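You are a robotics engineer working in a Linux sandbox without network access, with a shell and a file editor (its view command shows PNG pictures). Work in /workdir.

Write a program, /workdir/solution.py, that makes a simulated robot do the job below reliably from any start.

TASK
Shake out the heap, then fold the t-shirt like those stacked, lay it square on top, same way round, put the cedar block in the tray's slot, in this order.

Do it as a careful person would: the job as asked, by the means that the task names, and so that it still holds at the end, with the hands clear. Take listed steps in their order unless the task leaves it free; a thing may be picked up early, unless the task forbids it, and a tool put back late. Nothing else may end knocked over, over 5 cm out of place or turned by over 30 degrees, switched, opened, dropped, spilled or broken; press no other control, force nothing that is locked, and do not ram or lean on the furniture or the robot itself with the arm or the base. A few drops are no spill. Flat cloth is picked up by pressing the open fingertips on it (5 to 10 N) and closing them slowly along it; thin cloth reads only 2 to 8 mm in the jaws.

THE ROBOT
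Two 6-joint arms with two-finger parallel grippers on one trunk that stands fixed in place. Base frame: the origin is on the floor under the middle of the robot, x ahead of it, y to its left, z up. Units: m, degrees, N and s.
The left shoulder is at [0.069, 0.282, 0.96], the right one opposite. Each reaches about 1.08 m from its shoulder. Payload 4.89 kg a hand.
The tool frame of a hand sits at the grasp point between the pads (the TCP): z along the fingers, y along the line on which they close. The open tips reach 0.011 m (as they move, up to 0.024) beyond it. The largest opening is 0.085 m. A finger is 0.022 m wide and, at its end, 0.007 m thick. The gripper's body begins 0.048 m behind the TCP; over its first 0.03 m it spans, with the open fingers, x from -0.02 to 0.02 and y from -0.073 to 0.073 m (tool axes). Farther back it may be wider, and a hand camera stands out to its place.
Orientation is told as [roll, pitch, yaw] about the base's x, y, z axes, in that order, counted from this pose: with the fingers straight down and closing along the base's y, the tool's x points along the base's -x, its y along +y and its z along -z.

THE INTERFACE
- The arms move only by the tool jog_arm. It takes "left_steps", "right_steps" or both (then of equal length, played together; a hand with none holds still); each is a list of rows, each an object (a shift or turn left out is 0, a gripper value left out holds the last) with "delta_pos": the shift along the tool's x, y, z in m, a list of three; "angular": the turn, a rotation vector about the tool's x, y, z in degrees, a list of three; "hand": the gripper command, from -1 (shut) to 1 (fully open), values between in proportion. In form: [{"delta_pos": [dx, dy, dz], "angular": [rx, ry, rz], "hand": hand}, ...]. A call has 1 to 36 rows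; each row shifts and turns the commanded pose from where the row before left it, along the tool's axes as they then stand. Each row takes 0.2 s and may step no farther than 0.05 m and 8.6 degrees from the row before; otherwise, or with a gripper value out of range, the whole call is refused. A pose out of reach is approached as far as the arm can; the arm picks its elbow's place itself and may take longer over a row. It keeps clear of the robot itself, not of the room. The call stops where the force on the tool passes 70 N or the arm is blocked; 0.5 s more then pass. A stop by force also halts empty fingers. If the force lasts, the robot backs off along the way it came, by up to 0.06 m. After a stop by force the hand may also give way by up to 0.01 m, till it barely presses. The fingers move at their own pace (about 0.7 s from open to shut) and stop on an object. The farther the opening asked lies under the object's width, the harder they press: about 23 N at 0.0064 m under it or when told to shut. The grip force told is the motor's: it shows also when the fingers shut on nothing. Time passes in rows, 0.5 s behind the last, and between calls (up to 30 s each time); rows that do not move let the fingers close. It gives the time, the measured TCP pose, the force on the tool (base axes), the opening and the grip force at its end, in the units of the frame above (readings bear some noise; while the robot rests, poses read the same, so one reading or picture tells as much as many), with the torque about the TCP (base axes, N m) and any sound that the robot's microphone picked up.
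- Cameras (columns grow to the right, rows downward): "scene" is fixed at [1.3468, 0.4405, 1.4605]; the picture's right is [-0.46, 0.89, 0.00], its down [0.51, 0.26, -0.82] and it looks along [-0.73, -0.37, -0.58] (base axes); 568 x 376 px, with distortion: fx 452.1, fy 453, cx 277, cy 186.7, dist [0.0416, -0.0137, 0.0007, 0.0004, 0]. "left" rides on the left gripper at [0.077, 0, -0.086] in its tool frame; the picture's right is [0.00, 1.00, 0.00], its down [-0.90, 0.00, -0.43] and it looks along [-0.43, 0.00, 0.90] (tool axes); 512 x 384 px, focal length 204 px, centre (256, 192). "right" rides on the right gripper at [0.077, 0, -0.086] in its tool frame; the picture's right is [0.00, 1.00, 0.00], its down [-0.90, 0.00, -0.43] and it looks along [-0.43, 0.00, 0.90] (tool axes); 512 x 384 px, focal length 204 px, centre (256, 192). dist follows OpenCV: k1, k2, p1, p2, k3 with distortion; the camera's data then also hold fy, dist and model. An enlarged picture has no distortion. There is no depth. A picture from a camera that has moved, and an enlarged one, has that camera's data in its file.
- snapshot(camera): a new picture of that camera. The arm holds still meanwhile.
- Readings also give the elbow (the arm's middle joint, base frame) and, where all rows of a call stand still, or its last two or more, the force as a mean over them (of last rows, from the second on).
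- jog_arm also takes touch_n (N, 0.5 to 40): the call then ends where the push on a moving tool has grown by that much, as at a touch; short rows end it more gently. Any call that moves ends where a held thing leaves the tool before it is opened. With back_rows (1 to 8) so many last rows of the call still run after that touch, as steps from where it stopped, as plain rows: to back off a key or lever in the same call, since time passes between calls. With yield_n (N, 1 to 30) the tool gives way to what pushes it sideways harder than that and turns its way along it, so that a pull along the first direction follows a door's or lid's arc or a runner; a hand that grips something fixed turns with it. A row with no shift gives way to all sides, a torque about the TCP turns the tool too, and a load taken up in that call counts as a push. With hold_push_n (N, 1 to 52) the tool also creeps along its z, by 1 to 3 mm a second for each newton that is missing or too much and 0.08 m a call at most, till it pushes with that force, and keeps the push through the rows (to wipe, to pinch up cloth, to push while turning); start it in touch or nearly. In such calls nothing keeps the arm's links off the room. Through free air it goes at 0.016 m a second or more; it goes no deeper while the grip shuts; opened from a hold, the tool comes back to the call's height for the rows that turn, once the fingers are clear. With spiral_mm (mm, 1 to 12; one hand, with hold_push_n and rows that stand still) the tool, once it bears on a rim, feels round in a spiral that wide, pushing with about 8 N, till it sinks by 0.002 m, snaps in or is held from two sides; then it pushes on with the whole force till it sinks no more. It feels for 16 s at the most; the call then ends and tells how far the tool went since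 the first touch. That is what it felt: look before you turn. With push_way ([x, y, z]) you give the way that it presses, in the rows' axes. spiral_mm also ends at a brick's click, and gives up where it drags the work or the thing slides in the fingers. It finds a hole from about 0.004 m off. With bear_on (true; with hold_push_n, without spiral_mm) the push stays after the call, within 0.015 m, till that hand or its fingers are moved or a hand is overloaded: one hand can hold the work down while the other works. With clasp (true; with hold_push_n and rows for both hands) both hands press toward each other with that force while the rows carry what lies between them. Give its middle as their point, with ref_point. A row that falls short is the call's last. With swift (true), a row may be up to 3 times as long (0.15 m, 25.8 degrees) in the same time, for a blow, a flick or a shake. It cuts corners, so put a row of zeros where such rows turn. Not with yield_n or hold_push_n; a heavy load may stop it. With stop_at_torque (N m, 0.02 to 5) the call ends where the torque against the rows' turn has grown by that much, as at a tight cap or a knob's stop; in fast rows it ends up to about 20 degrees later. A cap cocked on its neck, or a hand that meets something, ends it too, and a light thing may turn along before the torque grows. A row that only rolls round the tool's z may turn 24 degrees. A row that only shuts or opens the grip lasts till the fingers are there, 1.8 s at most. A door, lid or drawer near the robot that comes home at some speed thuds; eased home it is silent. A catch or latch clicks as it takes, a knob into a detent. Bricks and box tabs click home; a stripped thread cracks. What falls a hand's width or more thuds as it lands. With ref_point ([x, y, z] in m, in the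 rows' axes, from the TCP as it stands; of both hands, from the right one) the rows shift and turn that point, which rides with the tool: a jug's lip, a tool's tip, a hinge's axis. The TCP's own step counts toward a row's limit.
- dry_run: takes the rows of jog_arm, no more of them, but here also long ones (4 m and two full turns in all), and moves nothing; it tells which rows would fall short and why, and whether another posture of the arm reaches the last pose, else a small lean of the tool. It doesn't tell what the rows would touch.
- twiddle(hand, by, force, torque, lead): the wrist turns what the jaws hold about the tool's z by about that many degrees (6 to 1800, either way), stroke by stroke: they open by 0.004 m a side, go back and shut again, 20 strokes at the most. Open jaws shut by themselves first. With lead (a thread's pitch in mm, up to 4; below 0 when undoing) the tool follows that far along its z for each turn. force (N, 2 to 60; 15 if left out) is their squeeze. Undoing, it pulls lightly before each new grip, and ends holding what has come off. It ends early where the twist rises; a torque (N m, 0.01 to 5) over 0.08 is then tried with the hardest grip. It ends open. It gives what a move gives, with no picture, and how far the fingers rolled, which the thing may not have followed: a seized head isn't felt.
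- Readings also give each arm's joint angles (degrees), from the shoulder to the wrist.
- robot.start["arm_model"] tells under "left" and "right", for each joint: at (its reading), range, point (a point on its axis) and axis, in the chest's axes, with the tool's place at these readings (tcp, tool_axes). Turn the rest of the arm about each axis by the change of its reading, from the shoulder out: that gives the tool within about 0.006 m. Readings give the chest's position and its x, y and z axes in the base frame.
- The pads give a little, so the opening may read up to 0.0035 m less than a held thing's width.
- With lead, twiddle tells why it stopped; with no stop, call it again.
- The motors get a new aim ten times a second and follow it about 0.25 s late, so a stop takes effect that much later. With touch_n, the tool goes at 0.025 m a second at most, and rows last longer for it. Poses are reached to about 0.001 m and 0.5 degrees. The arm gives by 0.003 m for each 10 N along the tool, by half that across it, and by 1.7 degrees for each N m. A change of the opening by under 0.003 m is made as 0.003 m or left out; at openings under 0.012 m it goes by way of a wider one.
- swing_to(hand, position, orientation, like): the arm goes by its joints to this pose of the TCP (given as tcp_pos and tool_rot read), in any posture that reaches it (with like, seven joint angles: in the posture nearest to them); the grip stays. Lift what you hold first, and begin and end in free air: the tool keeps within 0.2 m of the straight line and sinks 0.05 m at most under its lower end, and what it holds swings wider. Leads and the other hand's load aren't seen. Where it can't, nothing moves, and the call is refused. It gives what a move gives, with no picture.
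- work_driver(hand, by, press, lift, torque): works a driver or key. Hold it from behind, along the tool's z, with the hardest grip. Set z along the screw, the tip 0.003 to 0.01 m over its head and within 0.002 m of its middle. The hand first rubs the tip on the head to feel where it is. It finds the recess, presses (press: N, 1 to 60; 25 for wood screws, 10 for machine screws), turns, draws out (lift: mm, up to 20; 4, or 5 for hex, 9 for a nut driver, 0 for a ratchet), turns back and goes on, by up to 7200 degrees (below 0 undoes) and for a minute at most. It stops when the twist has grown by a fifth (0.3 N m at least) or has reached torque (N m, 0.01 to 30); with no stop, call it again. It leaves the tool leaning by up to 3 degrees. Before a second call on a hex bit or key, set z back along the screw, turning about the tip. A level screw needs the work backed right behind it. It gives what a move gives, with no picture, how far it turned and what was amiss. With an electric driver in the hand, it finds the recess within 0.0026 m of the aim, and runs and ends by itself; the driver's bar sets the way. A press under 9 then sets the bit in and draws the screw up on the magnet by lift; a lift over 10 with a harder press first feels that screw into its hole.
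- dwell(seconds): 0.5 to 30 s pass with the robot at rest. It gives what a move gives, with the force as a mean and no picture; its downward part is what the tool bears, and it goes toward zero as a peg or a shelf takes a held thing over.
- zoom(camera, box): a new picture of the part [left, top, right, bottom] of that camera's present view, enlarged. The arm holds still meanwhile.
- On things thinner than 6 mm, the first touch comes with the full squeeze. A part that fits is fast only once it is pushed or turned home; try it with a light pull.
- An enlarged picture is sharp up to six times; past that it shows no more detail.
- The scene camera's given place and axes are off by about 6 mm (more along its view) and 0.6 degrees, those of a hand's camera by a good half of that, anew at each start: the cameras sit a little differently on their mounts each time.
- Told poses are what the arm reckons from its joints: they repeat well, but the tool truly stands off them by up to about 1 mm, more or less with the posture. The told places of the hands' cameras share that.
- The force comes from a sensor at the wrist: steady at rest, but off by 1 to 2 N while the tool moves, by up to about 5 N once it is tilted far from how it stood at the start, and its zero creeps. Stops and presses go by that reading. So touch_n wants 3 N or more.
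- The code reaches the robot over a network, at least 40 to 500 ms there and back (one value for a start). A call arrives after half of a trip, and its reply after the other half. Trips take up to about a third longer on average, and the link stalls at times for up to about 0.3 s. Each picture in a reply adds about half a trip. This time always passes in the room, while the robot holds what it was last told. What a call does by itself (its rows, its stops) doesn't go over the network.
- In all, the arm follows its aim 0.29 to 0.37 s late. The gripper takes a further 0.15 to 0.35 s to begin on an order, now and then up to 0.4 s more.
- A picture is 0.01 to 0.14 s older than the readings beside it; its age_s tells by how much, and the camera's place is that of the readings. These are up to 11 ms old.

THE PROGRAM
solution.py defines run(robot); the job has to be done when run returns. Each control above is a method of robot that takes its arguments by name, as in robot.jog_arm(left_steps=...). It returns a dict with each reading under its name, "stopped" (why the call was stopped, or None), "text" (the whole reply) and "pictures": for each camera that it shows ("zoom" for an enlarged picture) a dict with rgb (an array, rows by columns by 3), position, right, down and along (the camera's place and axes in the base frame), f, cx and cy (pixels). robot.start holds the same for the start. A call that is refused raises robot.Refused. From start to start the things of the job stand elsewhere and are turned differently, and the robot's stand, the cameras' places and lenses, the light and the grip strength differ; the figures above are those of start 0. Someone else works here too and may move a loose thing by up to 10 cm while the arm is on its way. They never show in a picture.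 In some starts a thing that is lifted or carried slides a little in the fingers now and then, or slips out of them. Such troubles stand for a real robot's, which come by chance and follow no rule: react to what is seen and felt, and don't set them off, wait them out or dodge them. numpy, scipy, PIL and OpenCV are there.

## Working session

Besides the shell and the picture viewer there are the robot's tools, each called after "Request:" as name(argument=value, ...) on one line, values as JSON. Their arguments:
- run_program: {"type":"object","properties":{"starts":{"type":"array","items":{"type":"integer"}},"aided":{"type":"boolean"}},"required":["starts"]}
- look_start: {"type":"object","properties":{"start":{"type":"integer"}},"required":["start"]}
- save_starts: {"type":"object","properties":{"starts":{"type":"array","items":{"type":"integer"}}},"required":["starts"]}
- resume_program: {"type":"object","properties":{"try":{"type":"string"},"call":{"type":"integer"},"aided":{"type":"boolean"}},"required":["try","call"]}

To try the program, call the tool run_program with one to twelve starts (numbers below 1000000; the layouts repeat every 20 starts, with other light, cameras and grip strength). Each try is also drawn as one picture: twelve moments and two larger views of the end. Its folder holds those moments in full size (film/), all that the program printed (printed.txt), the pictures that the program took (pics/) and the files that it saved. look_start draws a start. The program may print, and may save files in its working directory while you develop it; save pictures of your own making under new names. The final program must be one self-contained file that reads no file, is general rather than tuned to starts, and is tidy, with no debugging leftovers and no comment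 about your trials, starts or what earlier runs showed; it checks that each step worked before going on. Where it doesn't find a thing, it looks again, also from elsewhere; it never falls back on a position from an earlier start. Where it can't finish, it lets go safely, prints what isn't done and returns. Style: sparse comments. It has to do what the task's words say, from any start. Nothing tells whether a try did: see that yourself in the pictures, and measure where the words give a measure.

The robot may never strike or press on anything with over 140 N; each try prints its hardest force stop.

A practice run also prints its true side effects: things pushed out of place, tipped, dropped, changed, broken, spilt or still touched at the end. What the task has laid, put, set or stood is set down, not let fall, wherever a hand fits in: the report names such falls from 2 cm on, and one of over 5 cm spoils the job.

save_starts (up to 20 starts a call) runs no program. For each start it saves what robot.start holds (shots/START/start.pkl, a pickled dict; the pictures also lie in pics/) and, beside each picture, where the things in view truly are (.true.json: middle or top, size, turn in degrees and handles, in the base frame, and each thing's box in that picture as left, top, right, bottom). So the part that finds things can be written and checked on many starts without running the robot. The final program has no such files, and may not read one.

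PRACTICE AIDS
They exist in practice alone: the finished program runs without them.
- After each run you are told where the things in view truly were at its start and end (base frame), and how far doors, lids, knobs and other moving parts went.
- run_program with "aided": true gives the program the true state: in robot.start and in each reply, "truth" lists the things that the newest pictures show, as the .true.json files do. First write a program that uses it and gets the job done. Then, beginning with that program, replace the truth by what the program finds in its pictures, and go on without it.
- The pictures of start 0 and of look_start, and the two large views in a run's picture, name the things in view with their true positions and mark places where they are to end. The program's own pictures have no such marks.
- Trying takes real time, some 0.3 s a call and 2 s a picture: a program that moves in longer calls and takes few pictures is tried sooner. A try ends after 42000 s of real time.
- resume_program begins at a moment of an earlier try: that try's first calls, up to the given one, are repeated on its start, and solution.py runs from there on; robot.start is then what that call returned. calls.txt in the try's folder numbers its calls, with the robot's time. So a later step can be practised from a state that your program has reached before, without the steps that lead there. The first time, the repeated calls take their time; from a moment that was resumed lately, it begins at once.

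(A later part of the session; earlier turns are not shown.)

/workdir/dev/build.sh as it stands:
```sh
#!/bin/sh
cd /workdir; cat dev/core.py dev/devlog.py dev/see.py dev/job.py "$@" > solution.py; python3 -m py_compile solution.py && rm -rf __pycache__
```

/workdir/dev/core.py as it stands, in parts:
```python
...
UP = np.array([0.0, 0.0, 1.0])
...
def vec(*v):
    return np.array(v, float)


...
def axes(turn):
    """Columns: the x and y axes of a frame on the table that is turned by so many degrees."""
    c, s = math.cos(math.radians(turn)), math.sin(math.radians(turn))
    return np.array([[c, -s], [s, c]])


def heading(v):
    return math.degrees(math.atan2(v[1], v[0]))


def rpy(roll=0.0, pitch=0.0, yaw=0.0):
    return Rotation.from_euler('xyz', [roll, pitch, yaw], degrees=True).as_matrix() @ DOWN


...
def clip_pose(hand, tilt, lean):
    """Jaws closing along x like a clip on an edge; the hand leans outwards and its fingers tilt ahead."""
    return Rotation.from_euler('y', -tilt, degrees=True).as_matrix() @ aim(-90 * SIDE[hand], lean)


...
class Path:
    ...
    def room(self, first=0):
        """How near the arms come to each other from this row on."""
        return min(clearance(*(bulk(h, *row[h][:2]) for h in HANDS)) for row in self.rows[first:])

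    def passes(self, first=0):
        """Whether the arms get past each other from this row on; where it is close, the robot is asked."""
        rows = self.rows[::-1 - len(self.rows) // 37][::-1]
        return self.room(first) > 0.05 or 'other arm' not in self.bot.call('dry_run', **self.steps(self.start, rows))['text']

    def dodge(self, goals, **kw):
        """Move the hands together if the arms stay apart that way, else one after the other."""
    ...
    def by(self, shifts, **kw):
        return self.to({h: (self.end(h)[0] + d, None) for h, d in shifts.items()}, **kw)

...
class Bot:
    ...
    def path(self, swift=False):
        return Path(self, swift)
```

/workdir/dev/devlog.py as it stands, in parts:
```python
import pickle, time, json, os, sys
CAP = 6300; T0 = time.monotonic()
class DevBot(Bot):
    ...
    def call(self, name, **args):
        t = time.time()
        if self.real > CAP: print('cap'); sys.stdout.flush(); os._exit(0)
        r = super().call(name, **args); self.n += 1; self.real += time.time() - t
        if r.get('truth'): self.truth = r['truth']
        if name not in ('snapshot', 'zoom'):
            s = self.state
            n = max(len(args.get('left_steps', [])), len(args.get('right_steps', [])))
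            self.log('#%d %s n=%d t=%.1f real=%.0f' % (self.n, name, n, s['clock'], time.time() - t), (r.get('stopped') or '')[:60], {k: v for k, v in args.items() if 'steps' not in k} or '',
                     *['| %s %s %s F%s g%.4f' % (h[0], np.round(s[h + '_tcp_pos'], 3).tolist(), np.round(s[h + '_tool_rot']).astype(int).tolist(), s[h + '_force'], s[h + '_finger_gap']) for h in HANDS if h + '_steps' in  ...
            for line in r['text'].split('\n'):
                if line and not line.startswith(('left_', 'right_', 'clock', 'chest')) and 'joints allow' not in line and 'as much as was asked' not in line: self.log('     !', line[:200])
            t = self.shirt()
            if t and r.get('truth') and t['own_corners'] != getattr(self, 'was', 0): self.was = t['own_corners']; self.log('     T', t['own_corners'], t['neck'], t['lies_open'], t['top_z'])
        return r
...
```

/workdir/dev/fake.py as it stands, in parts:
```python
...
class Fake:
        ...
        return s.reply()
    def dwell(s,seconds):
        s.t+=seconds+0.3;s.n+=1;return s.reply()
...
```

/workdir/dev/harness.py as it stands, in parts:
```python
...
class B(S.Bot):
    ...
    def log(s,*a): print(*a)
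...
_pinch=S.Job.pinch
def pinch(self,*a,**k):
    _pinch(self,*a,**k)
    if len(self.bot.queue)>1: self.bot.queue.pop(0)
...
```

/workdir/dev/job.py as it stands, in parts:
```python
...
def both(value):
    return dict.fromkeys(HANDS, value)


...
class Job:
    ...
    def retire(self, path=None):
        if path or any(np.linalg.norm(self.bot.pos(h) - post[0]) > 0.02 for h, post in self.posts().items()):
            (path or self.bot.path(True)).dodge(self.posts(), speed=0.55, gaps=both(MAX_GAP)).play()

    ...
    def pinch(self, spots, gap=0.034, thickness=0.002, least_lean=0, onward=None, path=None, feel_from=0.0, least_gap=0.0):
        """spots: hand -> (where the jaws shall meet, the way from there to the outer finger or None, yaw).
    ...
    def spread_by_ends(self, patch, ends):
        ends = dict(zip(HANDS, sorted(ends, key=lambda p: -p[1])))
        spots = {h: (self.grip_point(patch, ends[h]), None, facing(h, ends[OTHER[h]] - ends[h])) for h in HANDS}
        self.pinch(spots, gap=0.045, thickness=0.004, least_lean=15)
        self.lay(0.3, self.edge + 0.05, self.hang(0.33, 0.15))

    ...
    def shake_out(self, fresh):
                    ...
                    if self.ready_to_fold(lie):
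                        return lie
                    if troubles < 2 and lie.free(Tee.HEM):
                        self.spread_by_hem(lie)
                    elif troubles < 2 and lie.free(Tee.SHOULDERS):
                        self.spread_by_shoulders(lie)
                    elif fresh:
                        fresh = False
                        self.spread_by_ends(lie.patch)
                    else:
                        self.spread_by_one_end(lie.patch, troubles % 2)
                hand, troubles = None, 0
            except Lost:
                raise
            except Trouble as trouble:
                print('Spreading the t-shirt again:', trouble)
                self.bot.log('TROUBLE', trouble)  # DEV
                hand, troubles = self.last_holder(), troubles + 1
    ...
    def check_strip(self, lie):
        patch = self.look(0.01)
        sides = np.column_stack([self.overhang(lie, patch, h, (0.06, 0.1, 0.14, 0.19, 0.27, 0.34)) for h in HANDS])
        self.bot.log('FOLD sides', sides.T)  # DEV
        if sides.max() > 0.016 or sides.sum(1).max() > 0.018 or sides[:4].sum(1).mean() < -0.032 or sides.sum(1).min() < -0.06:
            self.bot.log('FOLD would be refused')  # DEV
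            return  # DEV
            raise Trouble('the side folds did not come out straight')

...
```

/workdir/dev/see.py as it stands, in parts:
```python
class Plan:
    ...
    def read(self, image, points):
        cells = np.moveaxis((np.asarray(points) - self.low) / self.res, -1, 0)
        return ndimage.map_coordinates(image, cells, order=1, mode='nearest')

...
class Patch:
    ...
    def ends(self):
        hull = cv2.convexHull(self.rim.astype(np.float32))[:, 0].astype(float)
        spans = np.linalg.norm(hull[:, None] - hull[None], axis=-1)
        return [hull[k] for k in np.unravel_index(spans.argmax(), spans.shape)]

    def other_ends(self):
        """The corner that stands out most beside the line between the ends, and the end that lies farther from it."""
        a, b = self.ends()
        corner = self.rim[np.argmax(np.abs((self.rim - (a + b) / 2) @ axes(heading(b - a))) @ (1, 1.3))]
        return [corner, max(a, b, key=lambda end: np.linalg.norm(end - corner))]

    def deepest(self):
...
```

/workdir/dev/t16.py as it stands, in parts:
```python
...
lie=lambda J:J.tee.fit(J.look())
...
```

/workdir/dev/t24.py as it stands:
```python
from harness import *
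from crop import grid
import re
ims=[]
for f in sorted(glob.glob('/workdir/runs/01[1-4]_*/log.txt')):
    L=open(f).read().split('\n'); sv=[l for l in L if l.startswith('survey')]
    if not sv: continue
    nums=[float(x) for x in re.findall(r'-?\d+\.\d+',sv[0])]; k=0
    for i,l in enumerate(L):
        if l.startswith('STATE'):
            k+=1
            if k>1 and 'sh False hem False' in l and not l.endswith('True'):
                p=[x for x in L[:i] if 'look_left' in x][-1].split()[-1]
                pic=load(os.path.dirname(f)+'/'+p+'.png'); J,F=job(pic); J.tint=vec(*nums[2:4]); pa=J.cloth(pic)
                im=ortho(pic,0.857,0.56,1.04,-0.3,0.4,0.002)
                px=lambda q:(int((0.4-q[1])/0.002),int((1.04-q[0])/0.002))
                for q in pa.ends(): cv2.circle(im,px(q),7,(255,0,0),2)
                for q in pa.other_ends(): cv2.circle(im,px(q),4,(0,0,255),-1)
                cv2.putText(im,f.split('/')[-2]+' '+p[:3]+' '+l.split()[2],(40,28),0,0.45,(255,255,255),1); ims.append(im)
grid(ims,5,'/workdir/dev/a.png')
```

View /workdir/dev/a.png

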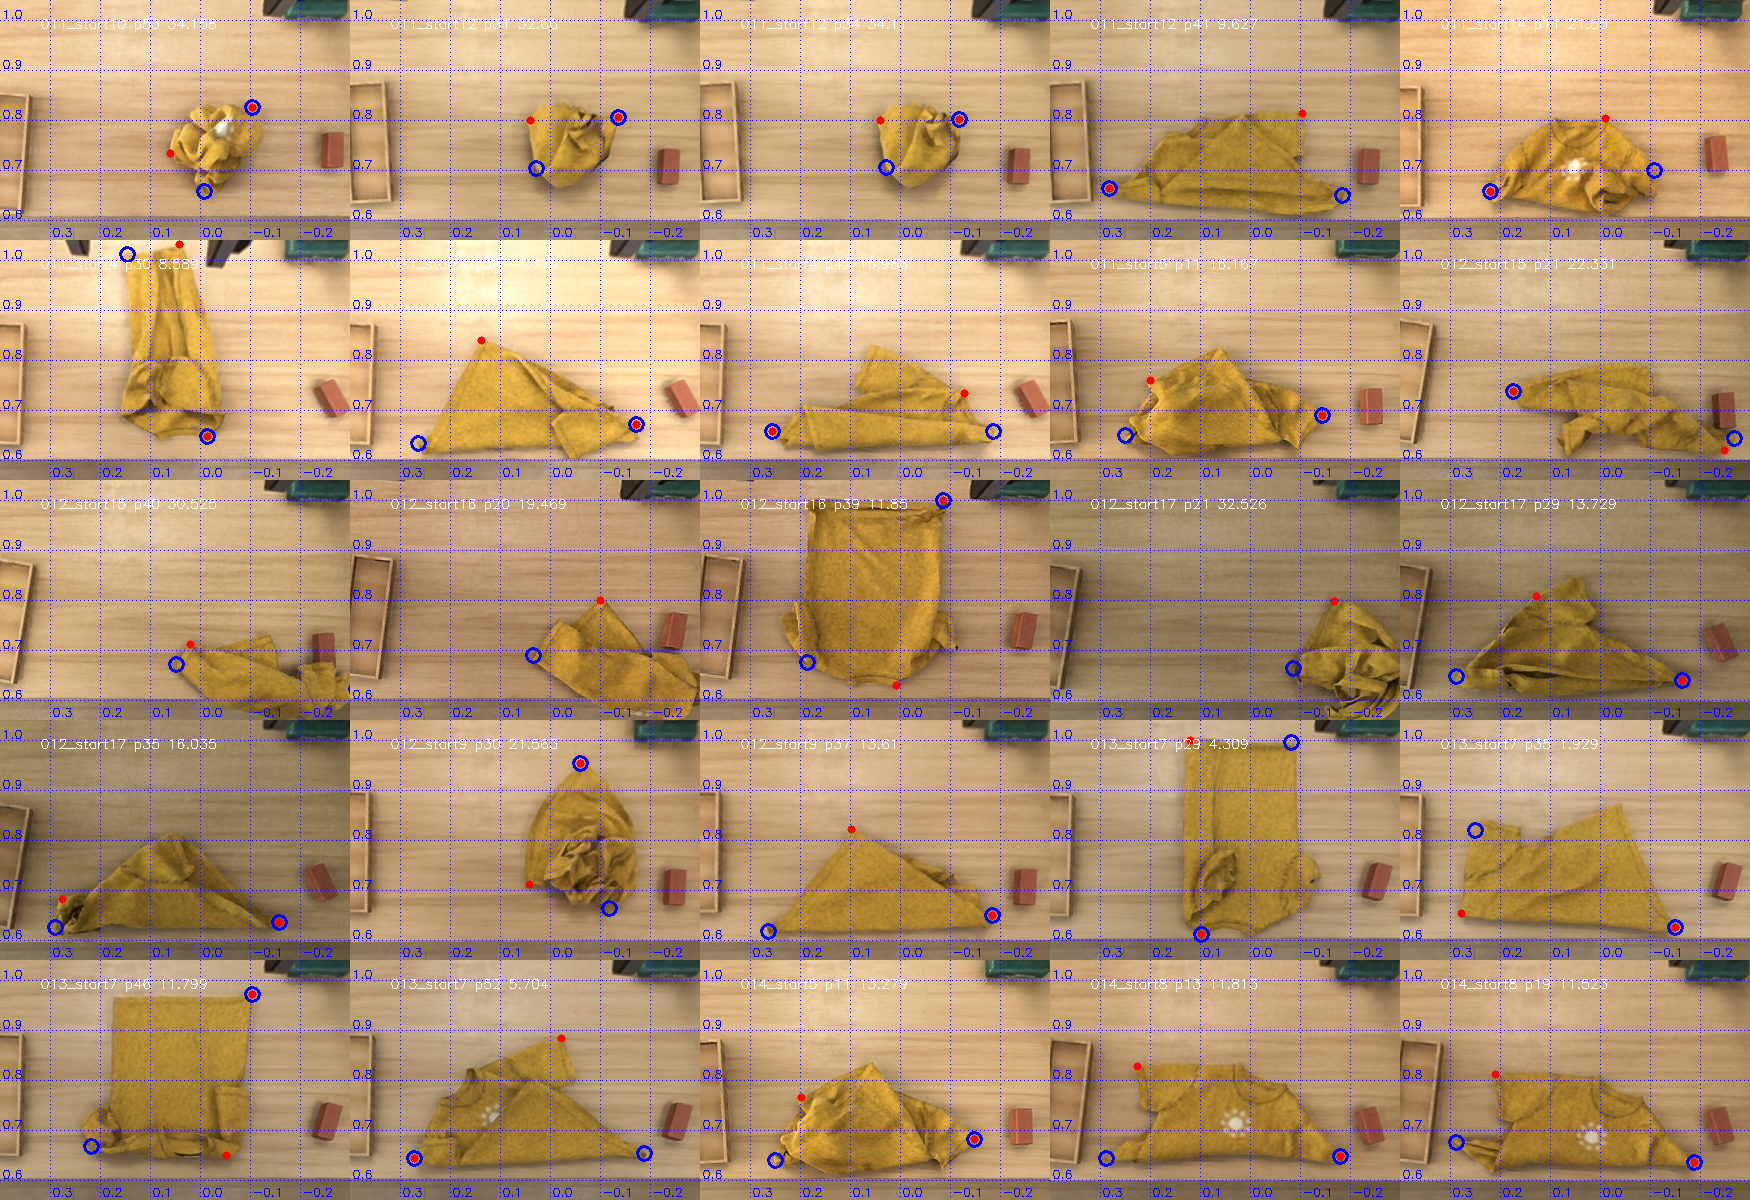

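```bash
cd /workdir/dev; python - <<'E'
def sub(f,a,b,n=1):
    s=open(f).read(); assert s.count(a)==n,(f,a,s.count(a)); open(f,'w').write(s.replace(a,b))
sub('see.py','''        """The corner that stands out most beside the line between the ends, and the end that lies farther from it."""
        a, b = self.ends()
        corner = self.rim[np.argmax(np.abs((self.rim - (a + b) / 2) @ axes(heading(b - a))) @ (1, 1.3))]
        return [corner, max(a, b, key=lambda end: np.linalg.norm(end - corner))]
''','''        """For a shirt that lies folded corner to corner: its apex and the end that makes a pair with it,
        the far one if they can be the two cuffs, else the near one."""
        a, b = self.ends()
        apex = self.rim[np.argmax(np.abs((self.rim - (a + b) / 2) @ axes(heading(b - a))) @ (1, 2.5))]
        near, far = sorted((a, b), key=lambda end: math.dist(end, apex))
        return [apex, far if math.dist(far, apex) > 0.37 or math.dist(near, apex) < 0.2 else near]
''')
sub('job.py','''                        self.spread_by_ends(lie.patch)
''','''                        self.spread_by_ends(lie.patch, lie.patch.ends())
                    elif not troubles and math.dist(*lie.patch.ends()) > 0.42:
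                        self.spread_by_ends(lie.patch, lie.patch.other_ends())
''')
sub('job.py',"if sides.max() > 0.016 or sides.sum(1).max() > 0.018 or sides[:4].sum(1).mean() < -0.032 or sides.sum(1).min() < -0.06:\n            self.bot.log('FOLD would be refused')  # DEV\n            return  # DEV\n",
 "if sides.max() > 0.022 or sides.sum(1).max() > 0.02 or sides[:4].sum(1).mean() < -0.032 or sides.sum(1).min() < -0.065:\n")
sub('devlog.py','CAP = 6300','CAP = 10500')
sub('devlog.py',"        if name not in ('snapshot', 'zoom'):","        if name == 'dry_run': self.log('#%d dry' % self.n, r['text'][:200].replace('\\n', ' / '), [k for k in r if k not in ('text', 'stopped', 'pictures')][:3] if self.n < 25 else '')\n        elif name not in ('snapshot', 'zoom'):")
sub('fake.py',"    def dwell(s,seconds):","    def dry_run(s,**k):\n        assert all(len(v)<=36 for v in k.values()); s.dry=getattr(s,'dry',0)+1; print('   dry',len(next(iter(k.values())))); return {'text':'ok','stopped':None,'pictures':{}}\n    def dwell(s,seconds):")
sub('harness.py',"def pinch(self,*a,**k):","def pinch(self,*a,**k):")
E
./build.sh; python t24.py; python t22.py 2>&1 | cut -c1-220; cat t16.py | head -40
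```

```text
== side 0.02
   postures {'right': ([0.96, -0.08], 'want', 0, 'yaw', 15, 'lean', 30), 'left': ([0.72, -0.11], 'want', 0, 'yaw', 0, 'lean', 35)}
   dry 5
   dry 8
FOLD held right [0.075 0.085 0.093] 0.09703242527032796
FOLD held right [0.075 0.085 0.093] 0.09703242527032796
FOLD held right [0.075 0.085 0.093] 0.09703242527032796
   t=17.2 calls=9
== side 0.032
   postures {'right': ([0.96, -0.08], 'want', 0, 'yaw', 15, 'lean', 30), 'left': ([0.72, -0.11], 'want', 0, 'yaw', 0, 'lean', 35)}
   dry 5
   dry 8
FOLD held right [0.075 0.085 0.093] 0.09703242527032796
FOLD held right [0.075 0.085 0.093] 0.09703242527032796
FOLD held right [0.075 0.085 0.093] 0.09703242527032796
   t=17.2 calls=9
== side 0.044
   postures {'right': ([0.96, -0.08], 'want', 0, 'yaw', 15, 'lean', 30), 'left': ([0.72, -0.11], 'want', 0, 'yaw', 0, 'lean', 35)}
   dry 5
   dry 8
FOLD held right [0.075 0.085 0.093] 0.09703242527032796
FOLD held right [0.075 0.085 0.093] 0.09703242527032796
FOLD held right [0.075 0.085 0.093] 0.09703242527032796
   t=17.2 calls=9
== stack
   postures {'left': ([0.79, 0.1], 'want', -90, 'yaw', -90, 'lean', 25), 'right': ([0.79, 0.01], 'want', 90, 'yaw', 90, 'lean', 25)}
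   dry 5
   dry 8
WARN call 4 {'right reach': (17, array([0.803, 0.32 , 1.114]), np.float64(0.0), array([ 42.,  77.,   2., 142., 110., -67.]))}
inf
   t=16.8 calls=7
== stack
   postures {'left': ([0.82, 0.09], 'want', -94, 'yaw', -94, 'lean', 25), 'right': ([0.82, 0.0], 'want', 86, 'yaw', 86, 'lean', 25)}
   dry 5
   dry 8
   t=13.8 calls=5
== swap
   postures {'left': ([0.87, 0.13], 'want', -94, 'yaw', -94, 'lean', 0), 'right': ([0.85, -0.12], 'want', 86, 'yaw', 86, 'lean', 0)}
   postures {'left': ([0.9, -0.04], 'want', -180, 'yaw', -180, 'lean', -25), 'right': ([0.67, -0.04], 'want', 0, 'yaw', 0, 'lean', 25)}
   dry 11
   postures {'right': ([0.9, -0.05], 'want', 180, 'yaw', -180, 'lean', -10), 'left': ([0.67, -0.07], 'want', 0, 'yaw', 0, 'lean', 10)}
   dry 10
   dry 13
   t=34.0 calls=12
from harness import *
def case(name,pics,f):
    print('==',name); J,F=job(*pics)
    try: f(J)
    except S.Trouble as e: print('TROUBLE',e)
    print('   t=%.1f calls=%d'%(F.t,F.n))
_h=S.Job.hover
def hov(self,hand,*a):
    r=_h(self,hand,*a); print('   hover',hand,self.bot.pos(hand),self.bot.state[hand+'_tool_rot'],'room %.3f'%S.clearance(*(S.bulk(h,self.bot.pos(h),self.bot.rot(h)) for h in S.HANDS))); return r
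S.Job.hover=hov
lie=lambda J:J.tee.fit(J.look())
for x,y,a in ((0.605,0.05,0),(0.635,0.03,3),(0.6,0.08,-3)):
    O=S.Tee.OUTLINE; lim=0.11+(0.07-0.11)*(O[:,0]-0.12)/0.245
    H=O.copy(); H[:,1]=np.minimum(O[:,1],lim); H2=H.copy(); H2[:,1]=np.maximum(H[:,1],-lim)
    P=lambda Q: synth([vec(x,y)+Q@S.axes(a).T])
    case('fold',[P(O),P(H),P(H2),P(rect(0,0.2,-0.088,0.088))],lambda J:J.fold(lie(J)))
```

View /workdir/dev/a.png

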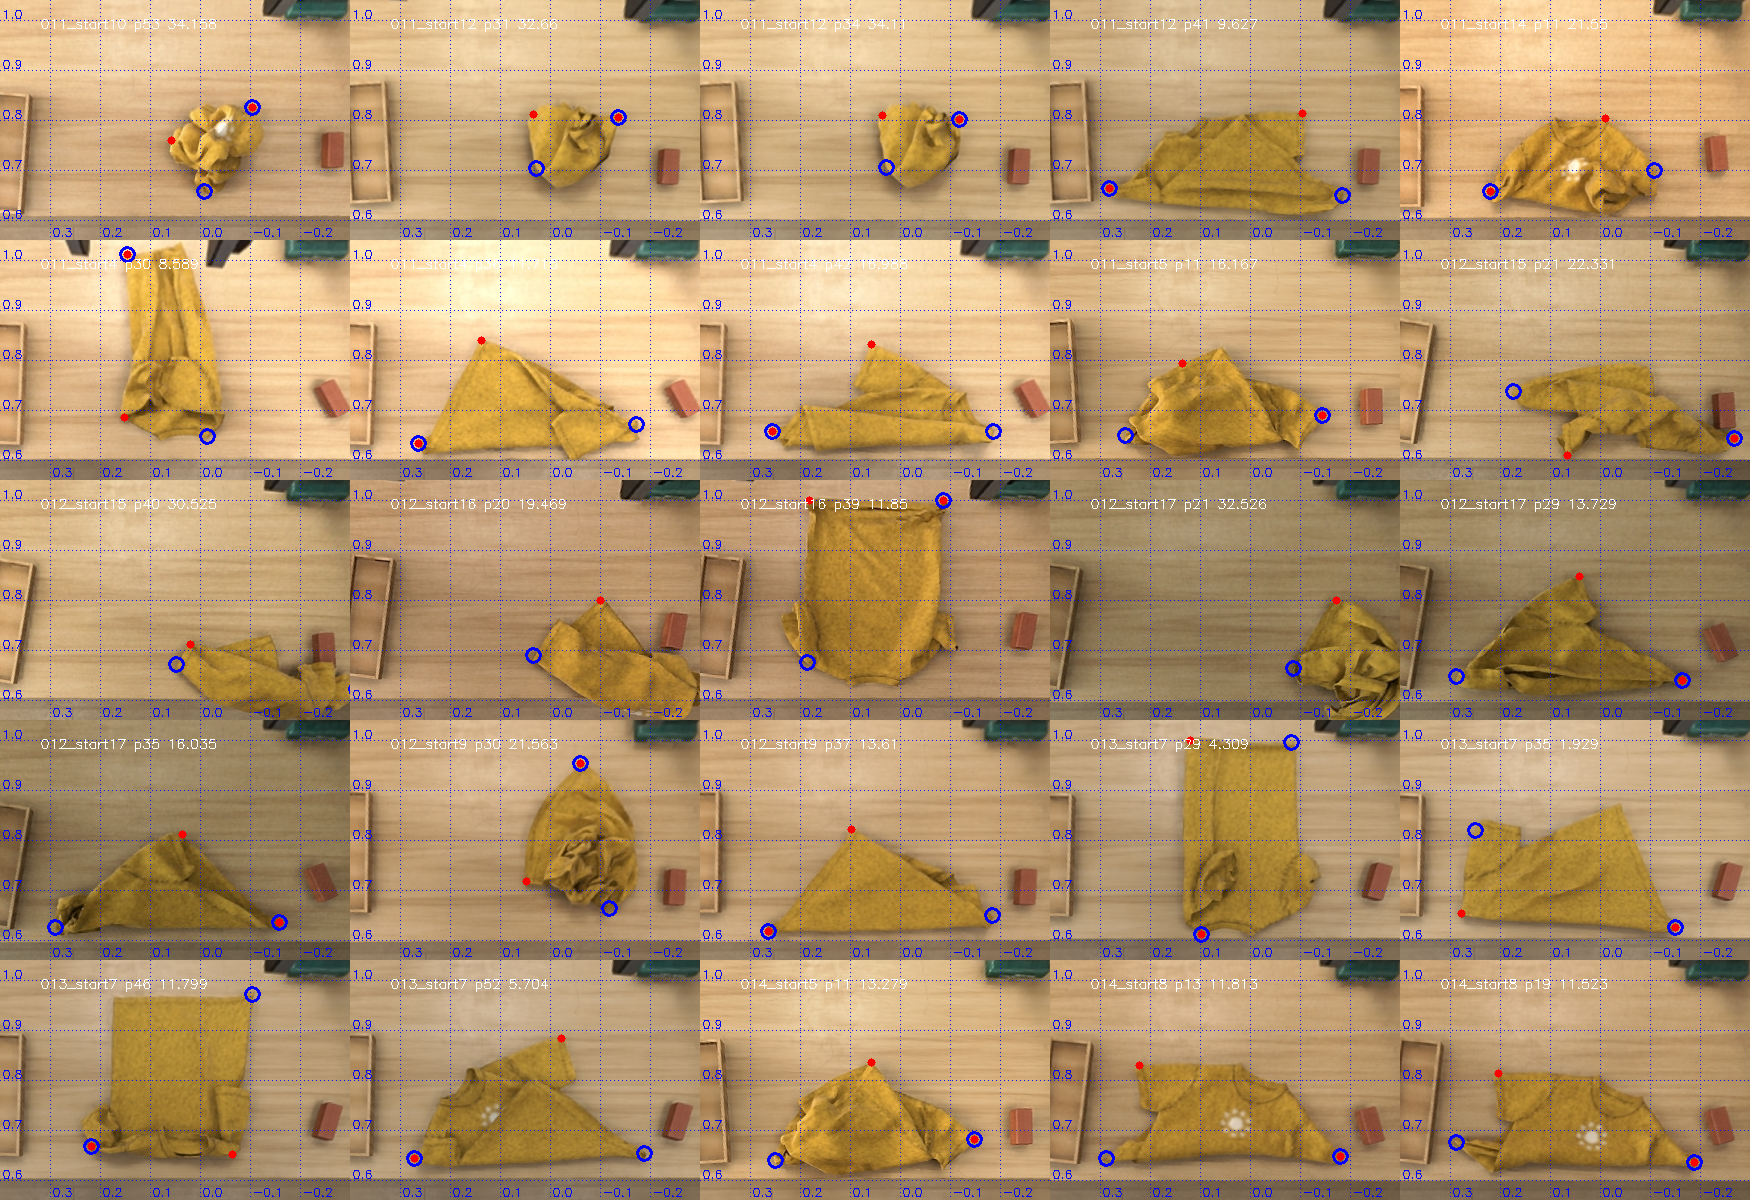

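```bash
cd /workdir/dev; sed -i "s/'other arm' not in/'meet the other arm' not in/" core.py
cat > e7.py <<'E'

def run(robot):
    job = Job(DevBot(robot)); b = job.bot
    job.retire()
    P = lambda p, r: (vec(*p), rpy(*r))
    for name, L, R in (('7', P([0.709, -0.117, 0.937], [0, -35, 0]), P([0.935, -0.095, 0.935], [0, -30, 15])),
                       ('9a', P([0.70, -0.165, 0.935], [0, -35, 2]), P([0.947, -0.088, 0.935], [0, -25, 17])),
                       ('9b', P([0.694, -0.168, 0.935], [0, -40, 2]), P([0.946, -0.085, 0.935], [0, -25, 17])),
                       ('9ok', P([0.694, -0.168, 0.935], [0, -40, 2]), P([0.946, -0.089, 0.935], [0, -25, 32])),
                       ('10ok', P([0.72, -0.116, 0.935], [0, -20, 2]), P([0.975, -0.084, 0.935], [0, -30, 32])),
                       ('stack', (vec(0.8, 0.096, 0.935), clip_pose('left', 0, 25)), (vec(0.8, -0.012, 0.935), clip_pose('right', 0, 25)))):
        b.log(name)
        t = time.time()
        p = b.path(True).dodge({'left': L, 'right': R}, speed=0.55, gaps=both(0.032)).by(both(-0.055 * UP), speed=0.15)
        b.log(len(p.rows), p.room(), p.passes(), time.time() - t)
    raise RuntimeError('test only')
E
./build.sh dev/e7.py
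```

```text
(no output)
```

Request:
run_program(starts=[9], aided=true)

```text
start 9: the program crashed; ended at 7 s after 14 calls; force stops 0; side effects: none; picture: runs/015_start9/film.png
truly, at the start (base frame, m): yellow t-shirt middle [0.821, 0.065, 0.887], its own corners (two of the hem, then the upper outer ends) [[0.888, 0.097, 0.854], [0.819, 0.099, 0.852], [0.757, 0.137, 0.855], [0.856, -0.025, 0.855]], the middle of its top edge [0.758, 0.02, 0.859], 18% lying open; cedar block middle [0.706, -0.246, 0.86], turned -94.0 degrees; tray's slot top [0.78, 0.398, 0.858], turned -91.0 degrees
truly, at the end (base frame, m): yellow t-shirt middle [0.821, 0.065, 0.887], its own corners (two of the hem, then the upper outer ends) [[0.888, 0.097, 0.854], [0.819, 0.099, 0.852], [0.757, 0.137, 0.855], [0.856, -0.025, 0.855]], the middle of its top edge [0.758, 0.02, 0.859], 18% lying open; cedar block middle [0.706, -0.246, 0.86], turned -94.0 degrees; tray's slot top [0.78, 0.398, 0.858], turned -91.0 degrees; eyelet press lever middle [1.045, -0.23, 1.149], turned to -0.0 degrees (shut 0.0, open 50.0)
truly, parts that move: eyelet press lever turns from 0 (shut) to 50 (open) degrees: -0 at the start, -0 to -0 on the way, -0 at the end
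Traceback (most recent call last):
  File "solution.py", line 1344, in run
    raise RuntimeError('test only')
RuntimeError: test only
```

```bash
cd /workdir; cut -c1-300 runs/015_start9/log.txt; cat runs/015_start9/calls.txt | cut -c1-100
```

```text
#1 jog_arm n=3 t=2.4 real=13  {'swift': True} | l [0.72, 0.12, 1.25] [0, -5, -5] F[0.5, 0.8, -0.2] g0.0850 | r [0.6, -0.249, 1.18] [0, -10, 20] F[0.7, -0.6, 0.6] g0.0850
     T [[0.888, 0.097, 0.854], [0.819, 0.099, 0.852], [0.757, 0.137, 0.855], [0.856, -0.025, 0.855]] [0.758, 0.02, 0.859] 0.18 0.964
7
#2 dry left hand would fall short: row 5 (row 5: the arm would meet the other arm; short by 0.027 m and 2.0 degrees; another posture of the arm reaches the last pose) / right hand would fall short: row 5 (row  ['left hand would fall short', 'right hand would fall short', 'truth']
#3 dry right hand would fall short: row 9 (row 9: the arm would meet the other arm; short by 0.028 m and 1.0 degrees; another posture of the arm reaches the last pose) ['right hand would fall short', 'truth']
#4 dry right hand would fall short: row 9, 10, 11 (row 9: the arm would meet the other arm; short by 0.028 m and 1.0 degrees; another posture of the arm reaches the last pose) ['right hand would fall short', 'truth']
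11 0.015 False 6.717
9a
#5 dry every row is in reach ['every row is in reach', 'truth']
#6 dry every row is in reach ['every row is in reach', 'truth']
11 0.017 True 3.77
9b
#7 dry every row is in reach ['every row is in reach', 'truth']
#8 dry every row is in reach ['every row is in reach', 'truth']
11 0.034 True 3.535
9ok
#9 dry every row is in reach ['every row is in reach', 'truth']
#10 dry every row is in reach ['every row is in reach', 'truth']
7 0.023 True 4.553
10ok
#11 dry every row is in reach ['every row is in reach', 'truth']
#12 dry every row is in reach ['every row is in reach', 'truth']
7 0.025 True 3.731
stack
#13 dry every row is in reach ['every row is in reach', 'truth']
#14 dry every row is in reach ['every row is in reach', 'truth']
7 0.05 True 3.925
1 2.4 s jog_arm
2 2.7 s dry_run
3 3.0 s dry_run
4 3.4 s dry_run
5 3.7 s dry_run
6 4.0 s dry_run
7 4.4 s dry_run
8 4.7 s dry_run
9 5.0 s dry_run
10 5.3 s dry_run
11 5.7 s dry_run
12 6.0 s dry_run
13 6.3 s dry_run
14 6.6 s dry_run
```

```bash
cd /workdir/dev; ./build.sh; python t16.py 2>&1 | grep -v "postures\|dry\|hover" | cut -c1-160; grep -n "V\[" ../solution.py
```

```text
== fold
FOLD held left [0.031 0.025 0.019] 0.03602523715383112
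FOLD held left [0.031 0.025 0.019] 0.03602523715383112
FOLD held left [0.031 0.025 0.019] 0.03602523715383112
FOLD held right [0.027 0.021 0.015] 0.03201573533963868
FOLD held right [0.027 0.021 0.015] 0.03201573533963868
FOLD held right [0.027 0.021 0.015] 0.03201573533963868
FOLD sides [[ 0.031  0.025  0.019  0.01  -0.002 -0.014]
 [ 0.029  0.023  0.015  0.01  -0.004 -0.016]]
TROUBLE the side folds did not come out straight
   t=36.4 calls=17
== fold
FOLD held left [0.033 0.027 0.02 ] 0.03767429406001361
FOLD held left [0.033 0.027 0.02 ] 0.03767429406001361
FOLD held left [0.033 0.027 0.02 ] 0.03767429406001361
FOLD held right [0.028 0.022 0.016] 0.03279680899128635
FOLD held right [0.028 0.022 0.016] 0.03279680899128635
FOLD held right [0.028 0.022 0.016] 0.03279680899128635
FOLD sides [[ 0.033  0.027  0.02   0.012 -0.003 -0.013]
 [ 0.028  0.022  0.016  0.007 -0.005 -0.017]]
TROUBLE the side folds did not come out straight
   t=36.4 calls=17
== fold
FOLD held left [0.031 0.025 0.019] 0.03636921339760748
FOLD held left [0.031 0.025 0.019] 0.03636921339760748
FOLD held left [0.031 0.025 0.019] 0.03636921339760748
FOLD held right [0.029 0.023 0.017] 0.03392103407212091
FOLD held right [0.029 0.023 0.017] 0.03392103407212091
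FOLD held right [0.029 0.023 0.017] 0.03392103407212091
FOLD sides [[ 0.032  0.026  0.019  0.01  -0.002 -0.014]
 [ 0.029  0.023  0.017  0.008 -0.004 -0.016]]
TROUBLE the side folds did not come out straight
   t=36.4 calls=17
```

Request:
run_program(starts=[31,32,33,34,35,37])

```text
start 31: the program ran to its end; ended at 265 s after 144 calls; force stops 0; side effects: none; picture: runs/016_start31/film.png
truly, at the start (base frame, m): yellow t-shirt middle [0.821, 0.065, 0.887], its own corners (two of the hem, then the upper outer ends) [[0.888, 0.097, 0.854], [0.819, 0.099, 0.852], [0.757, 0.137, 0.855], [0.856, -0.025, 0.855]], the middle of its top edge [0.758, 0.02, 0.859], 18% lying open; cedar block middle [0.715, -0.269, 0.86], turned -93.0 degrees; tray's slot top [0.767, 0.356, 0.858], turned -87.0 degrees; folded green t-shirt middle [0.759, 0.507, 0.909], turned -87.0 degrees; wooden tray middle [0.761, 0.465, 0.859], turned -87.0 degrees; folded white t-shirt middle [0.76, 0.514, 0.888], turned -86.0 degrees; folded blue t-shirt middle [0.755, 0.506, 0.868], turned -88.0 degrees
truly, at the end (base frame, m): yellow t-shirt middle [0.762, 0.51, 0.933], its own corners (two of the hem, then the upper outer ends) [[0.841, 0.558, 0.926], [0.838, 0.474, 0.924], [0.799, 0.493, 0.942], [0.777, 0.533, 0.924]], the middle of its top edge [0.872, 0.51, 0.919], 30% lying open; cedar block middle [0.772, 0.355, 0.868], turned -87.0 degrees; tray's slot top [0.77, 0.354, 0.858], turned -88.0 degrees; eyelet press lever middle [1.045, -0.23, 1.149], turned to -0.0 degrees (shut 0.0, open 50.0)
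truly, parts that move: eyelet press lever turns from 0 (shut) to 50 (open) degrees: -0 at the start, -0 to -0 on the way, -0 at the end; work table second drawer slides from 0 (shut) to 296 (open) mm: 0 at the start, 0 to 0 on the way, 0 at the end; work table third drawer slides from 0 (shut) to 296 (open) mm: 0 at the start, 0 to 0 on the way, 0 at the end; eyelet press ram slides from 0 (shut) to 22 (open) mm: -0 at the start, -0 to -0 on the way, -0 at the end; label printer power switch turns from -7 (shut) to 7 (open) degrees: -7 at the start, -7 to -7 on the way, -7 at the end; label printer lid turns from 0 (shut) to 100 (open) degrees: -0 at the start, -0 to -0 on the way, -0 at the end; heat press heat dial turns from 0 (shut) to 180 (open) degrees: 0 at the start, 0 to 0 on the way, 0 at the end
Done: the t-shirt is on the pile and the cedar block in the slot.

start 32: the program ran to its end; ended at 242 s after 138 calls; force stops 0; side effects: none; picture: runs/016_start32/film.png
truly, at the start (base frame, m): yellow t-shirt middle [0.819, 0.076, 0.887], its own corners (two of the hem, then the upper outer ends) [[0.752, 0.043, 0.854], [0.821, 0.041, 0.852], [0.883, 0.003, 0.855], [0.784, 0.165, 0.855]], the middle of its top edge [0.882, 0.12, 0.859], 18% lying open; cedar block middle [0.708, -0.229, 0.86], turned -93.0 degrees; tray's slot top [0.755, 0.37, 0.858], turned -87.0 degrees; folded green t-shirt middle [0.747, 0.52, 0.909], turned -87.0 degrees; wooden tray middle [0.749, 0.479, 0.859], turned -87.0 degrees; folded white t-shirt middle [0.748, 0.528, 0.888], turned -85.0 degrees; folded blue t-shirt middle [0.743, 0.52, 0.868], turned -88.0 degrees
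truly, at the end (base frame, m): yellow t-shirt middle [0.742, 0.515, 0.932], its own corners (two of the hem, then the upper outer ends) [[0.826, 0.56, 0.924], [0.832, 0.441, 0.929], [0.761, 0.479, 0.925], [0.763, 0.532, 0.935]], the middle of its top edge [0.843, 0.531, 0.919], 29% lying open; cedar block middle [0.758, 0.364, 0.868], turned -86.0 degrees; tray's slot top [0.756, 0.364, 0.858], turned -86.0 degrees; eyelet press lever middle [1.045, -0.23, 1.149], turned to -0.0 degrees (shut 0.0, open 50.0)
truly, parts that move: eyelet press lever turns from 0 (shut) to 50 (open) degrees: -0 at the start, -0 to -0 on the way, -0 at the end; work table second drawer slides from 0 (shut) to 296 (open) mm: 0 at the start, 0 to 0 on the way, 0 at the end; work table third drawer slides from 0 (shut) to 296 (open) mm: 0 at the start, 0 to 0 on the way, 0 at the end; eyelet press ram slides from 0 (shut) to 22 (open) mm: -0 at the start, -0 to -0 on the way, -0 at the end; label printer power switch turns from -7 (shut) to 7 (open) degrees: -7 at the start, -7 to -7 on the way, -7 at the end; label printer lid turns from 0 (shut) to 100 (open) degrees: -0 at the start, -0 to -0 on the way, -0 at the end; heat press heat dial turns from 0 (shut) to 180 (open) degrees: 0 at the start, 0 to 0 on the way, 0 at the end
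Done: the t-shirt is on the pile and the cedar block in the slot.

start 33: the program ran to its end; ended at 309 s after 160 calls; force stops 0; side effects: none; picture: runs/016_start33/film.png
truly, at the start (base frame, m): yellow t-shirt middle [0.821, 0.065, 0.887], its own corners (two of the hem, then the upper outer ends) [[0.888, 0.097, 0.854], [0.819, 0.099, 0.852], [0.757, 0.137, 0.855], [0.856, -0.025, 0.855]], the middle of its top edge [0.758, 0.02, 0.859], 18% lying open; cedar block middle [0.713, -0.249, 0.86], turned -88.0 degrees; tray's slot top [0.76, 0.393, 0.858], turned -89.0 degrees; folded green t-shirt middle [0.759, 0.544, 0.909], turned -89.0 degrees; wooden tray middle [0.758, 0.502, 0.859], turned -89.0 degrees; folded white t-shirt middle [0.76, 0.55, 0.888], turned -88.0 degrees; folded blue t-shirt middle [0.755, 0.543, 0.868], turned -91.0 degrees; work table second drawer middle [0.775, 0.395, 0.704], slid to 0.0 (shut 0.0, open 0.296)
truly, at the end (base frame, m): yellow t-shirt middle [0.742, 0.545, 0.933], its own corners (two of the hem, then the upper outer ends) [[0.842, 0.6, 0.926], [0.836, 0.512, 0.926], [0.744, 0.513, 0.928], [0.739, 0.595, 0.943]], the middle of its top edge [0.838, 0.536, 0.924], 26% lying open; cedar block middle [0.756, 0.394, 0.868], turned -89.0 degrees; tray's slot top [0.76, 0.395, 0.858], turned -89.0 degrees; eyelet press lever middle [1.045, -0.23, 1.149], turned to -0.0 degrees (shut 0.0, open 50.0)
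truly, parts that move: work table second drawer slides from 0 (shut) to 296 (open) mm: 0 at the start, 0 to 0 on the way, 0 at the end; eyelet press lever turns from 0 (shut) to 50 (open) degrees: -0 at the start, -0 to -0 on the way, -0 at the end; work table third drawer slides from 0 (shut) to 296 (open) mm: 0 at the start, 0 to 0 on the way, 0 at the end; eyelet press ram slides from 0 (shut) to 22 (open) mm: -0 at the start, -0 to -0 on the way, -0 at the end; label printer power switch turns from -7 (shut) to 7 (open) degrees: -7 at the start, -7 to -7 on the way, -7 at the end; label printer lid turns from 0 (shut) to 100 (open) degrees: -0 at the start, -0 to -0 on the way, -0 at the end; heat press heat dial turns from 0 (shut) to 180 (open) degrees: 0 at the start, 0 to 0 on the way, 0 at the end
Done: the t-shirt is on the pile and the cedar block in the slot.

start 34: the program ran to its end; ended at 316 s after 154 calls; force stops 0; side effects: none; picture: runs/016_start34/film.png
truly, at the start (base frame, m): yellow t-shirt middle [0.819, 0.076, 0.887], its own corners (two of the hem, then the upper outer ends) [[0.752, 0.043, 0.854], [0.821, 0.041, 0.852], [0.883, 0.003, 0.855], [0.784, 0.165, 0.855]], the middle of its top edge [0.882, 0.12, 0.859], 18% lying open; cedar block middle [0.728, -0.24, 0.86], turned -85.0 degrees; tray's slot top [0.744, 0.393, 0.858], turned -90.0 degrees
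truly, at the end (base frame, m): yellow t-shirt middle [0.735, 0.54, 0.935], its own corners (two of the hem, then the upper outer ends) [[0.823, 0.578, 0.929], [0.808, 0.5, 0.934], [0.755, 0.487, 0.927], [0.733, 0.529, 0.939]], the middle of its top edge [0.832, 0.556, 0.921], 27% lying open; cedar block middle [0.742, 0.39, 0.868], turned -90.0 degrees; tray's slot top [0.744, 0.391, 0.858], turned -90.0 degrees; eyelet press lever middle [1.045, -0.23, 1.149], turned to -0.0 degrees (shut 0.0, open 50.0)
truly, parts that move: eyelet press lever turns from 0 (shut) to 50 (open) degrees: -0 at the start, -0 to -0 on the way, -0 at the end; work table third drawer slides from 0 (shut) to 296 (open) mm: 0 at the start, 0 to 0 on the way, 0 at the end; work table second drawer slides from 0 (shut) to 296 (open) mm: 0 at the start, 0 to 0 on the way, 0 at the end; eyelet press ram slides from 0 (shut) to 22 (open) mm: -0 at the start, -0 to -0 on the way, -0 at the end; label printer power switch turns from -7 (shut) to 7 (open) degrees: -7 at the start, -7 to -7 on the way, -7 at the end; label printer lid turns from 0 (shut) to 100 (open) degrees: -0 at the start, -0 to -0 on the way, -0 at the end; heat press heat dial turns from 0 (shut) to 180 (open) degrees: 0 at the start, 0 to 0 on the way, 0 at the end
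Done: the t-shirt is on the pile and the cedar block in the slot.

start 35: the program ran to its end; ended at 258 s after 162 calls; force stops 0; side effects: none; picture: runs/016_start35/film.png
truly, at the start (base frame, m): yellow t-shirt middle [0.819, 0.076, 0.887], its own corners (two of the hem, then the upper outer ends) [[0.752, 0.043, 0.854], [0.821, 0.041, 0.852], [0.883, 0.003, 0.855], [0.784, 0.165, 0.855]], the middle of its top edge [0.882, 0.12, 0.859], 18% lying open; cedar block middle [0.699, -0.245, 0.86], turned -86.0 degrees; tray's slot top [0.754, 0.391, 0.858], turned -99.0 degrees
truly, at the end (base frame, m): yellow t-shirt middle [0.782, 0.545, 0.934], its own corners (two of the hem, then the upper outer ends) [[0.872, 0.603, 0.921], [0.849, 0.5, 0.926], [0.78, 0.49, 0.934], [0.817, 0.55, 0.931]], the middle of its top edge [0.879, 0.54, 0.915], 27% lying open; cedar block middle [0.764, 0.395, 0.868], turned -98.0 degrees; tray's slot top [0.755, 0.393, 0.858], turned -98.0 degrees; eyelet press lever middle [1.045, -0.23, 1.149], turned to -0.0 degrees (shut 0.0, open 50.0)
truly, parts that move: eyelet press lever turns from 0 (shut) to 50 (open) degrees: -0 at the start, -0 to -0 on the way, -0 at the end; work table second drawer slides from 0 (shut) to 296 (open) mm: 0 at the start, 0 to 0 on the way, 0 at the end; work table third drawer slides from 0 (shut) to 296 (open) mm: 0 at the start, 0 to 0 on the way, 0 at the end; eyelet press ram slides from 0 (shut) to 22 (open) mm: -0 at the start, -0 to -0 on the way, -0 at the end; parcel scale tare button slides from 0 (shut) to 2 (open) mm: -0 at the start, -0 to -0 on the way, -0 at the end; label printer power switch turns from -7 (shut) to 7 (open) degrees: -7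 at the start, -7 to -7 on the way, -7 at the end; label printer lid turns from 0 (shut) to 100 (open) degrees: -0 at the start, -0 to -0 on the way, -0 at the end; heat press heat dial turns from 0 (shut) to 180 (open) degrees: 0 at the start, 0 to 0 on the way, 0 at the end
Gripping the folded t-shirt deeper.
Gripping the folded t-shirt deeper.
Gripping the folded t-shirt deeper.
Gripping again: the hands got no hold of the folded t-shirt
Done: the t-shirt is on the pile and the cedar block in the slot.

start 37: the program ran to its end; ended at 233 s after 136 calls; force stops 0; side effects: none; picture: runs/016_start37/film.png
truly, at the start (base frame, m): yellow t-shirt middle [0.819, 0.076, 0.887], its own corners (two of the hem, then the upper outer ends) [[0.752, 0.043, 0.854], [0.821, 0.041, 0.852], [0.883, 0.003, 0.855], [0.784, 0.165, 0.855]], the middle of its top edge [0.882, 0.12, 0.859], 18% lying open; cedar block middle [0.716, -0.232, 0.86], turned -67.0 degrees; tray's slot top [0.752, 0.391, 0.858], turned -100.0 degrees; folded green t-shirt middle [0.778, 0.54, 0.909], turned -99.0 degrees; wooden tray middle [0.77, 0.499, 0.859], turned -100.0 degrees; folded white t-shirt middle [0.778, 0.545, 0.888], turned -98.0 degrees
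truly, at the end (base frame, m): yellow t-shirt middle [0.761, 0.54, 0.932], its own corners (two of the hem, then the upper outer ends) [[0.875, 0.602, 0.923], [0.837, 0.483, 0.925], [0.757, 0.499, 0.929], [0.77, 0.535, 0.933]], the middle of its top edge [0.854, 0.532, 0.924], 28% lying open; cedar block middle [0.75, 0.391, 0.868], turned -98.0 degrees; tray's slot top [0.752, 0.391, 0.858], turned -98.0 degrees; eyelet press lever middle [1.045, -0.23, 1.149], turned to -0.0 degrees (shut 0.0, open 50.0)
truly, parts that move: eyelet press lever turns from 0 (shut) to 50 (open) degrees: -0 at the start, -0 to -0 on the way, -0 at the end; work table third drawer slides from 0 (shut) to 296 (open) mm: 0 at the start, 0 to 0 on the way, 0 at the end; work table second drawer slides from 0 (shut) to 296 (open) mm: 0 at the start, 0 to 0 on the way, 0 at the end; eyelet press ram slides from 0 (shut) to 22 (open) mm: -0 at the start, -0 to -0 on the way, -0 at the end; parcel scale tare button slides from 0 (shut) to 2 (open) mm: -0 at the start, -0 to -0 on the way, -0 at the end; label printer power switch turns from -7 (shut) to 7 (open) degrees: -7 at the start, -7 to -7 on the way, -7 at the end; label printer lid turns from 0 (shut) to 100 (open) degrees: -0 at the start, -0 to -0 on the way, -0 at the end; heat press heat dial turns from 0 (shut) to 180 (open) degrees: 0 at the start, 0 to 0 on the way, 0 at the end
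Done: the t-shirt is on the pile and the cedar block in the slot.
```

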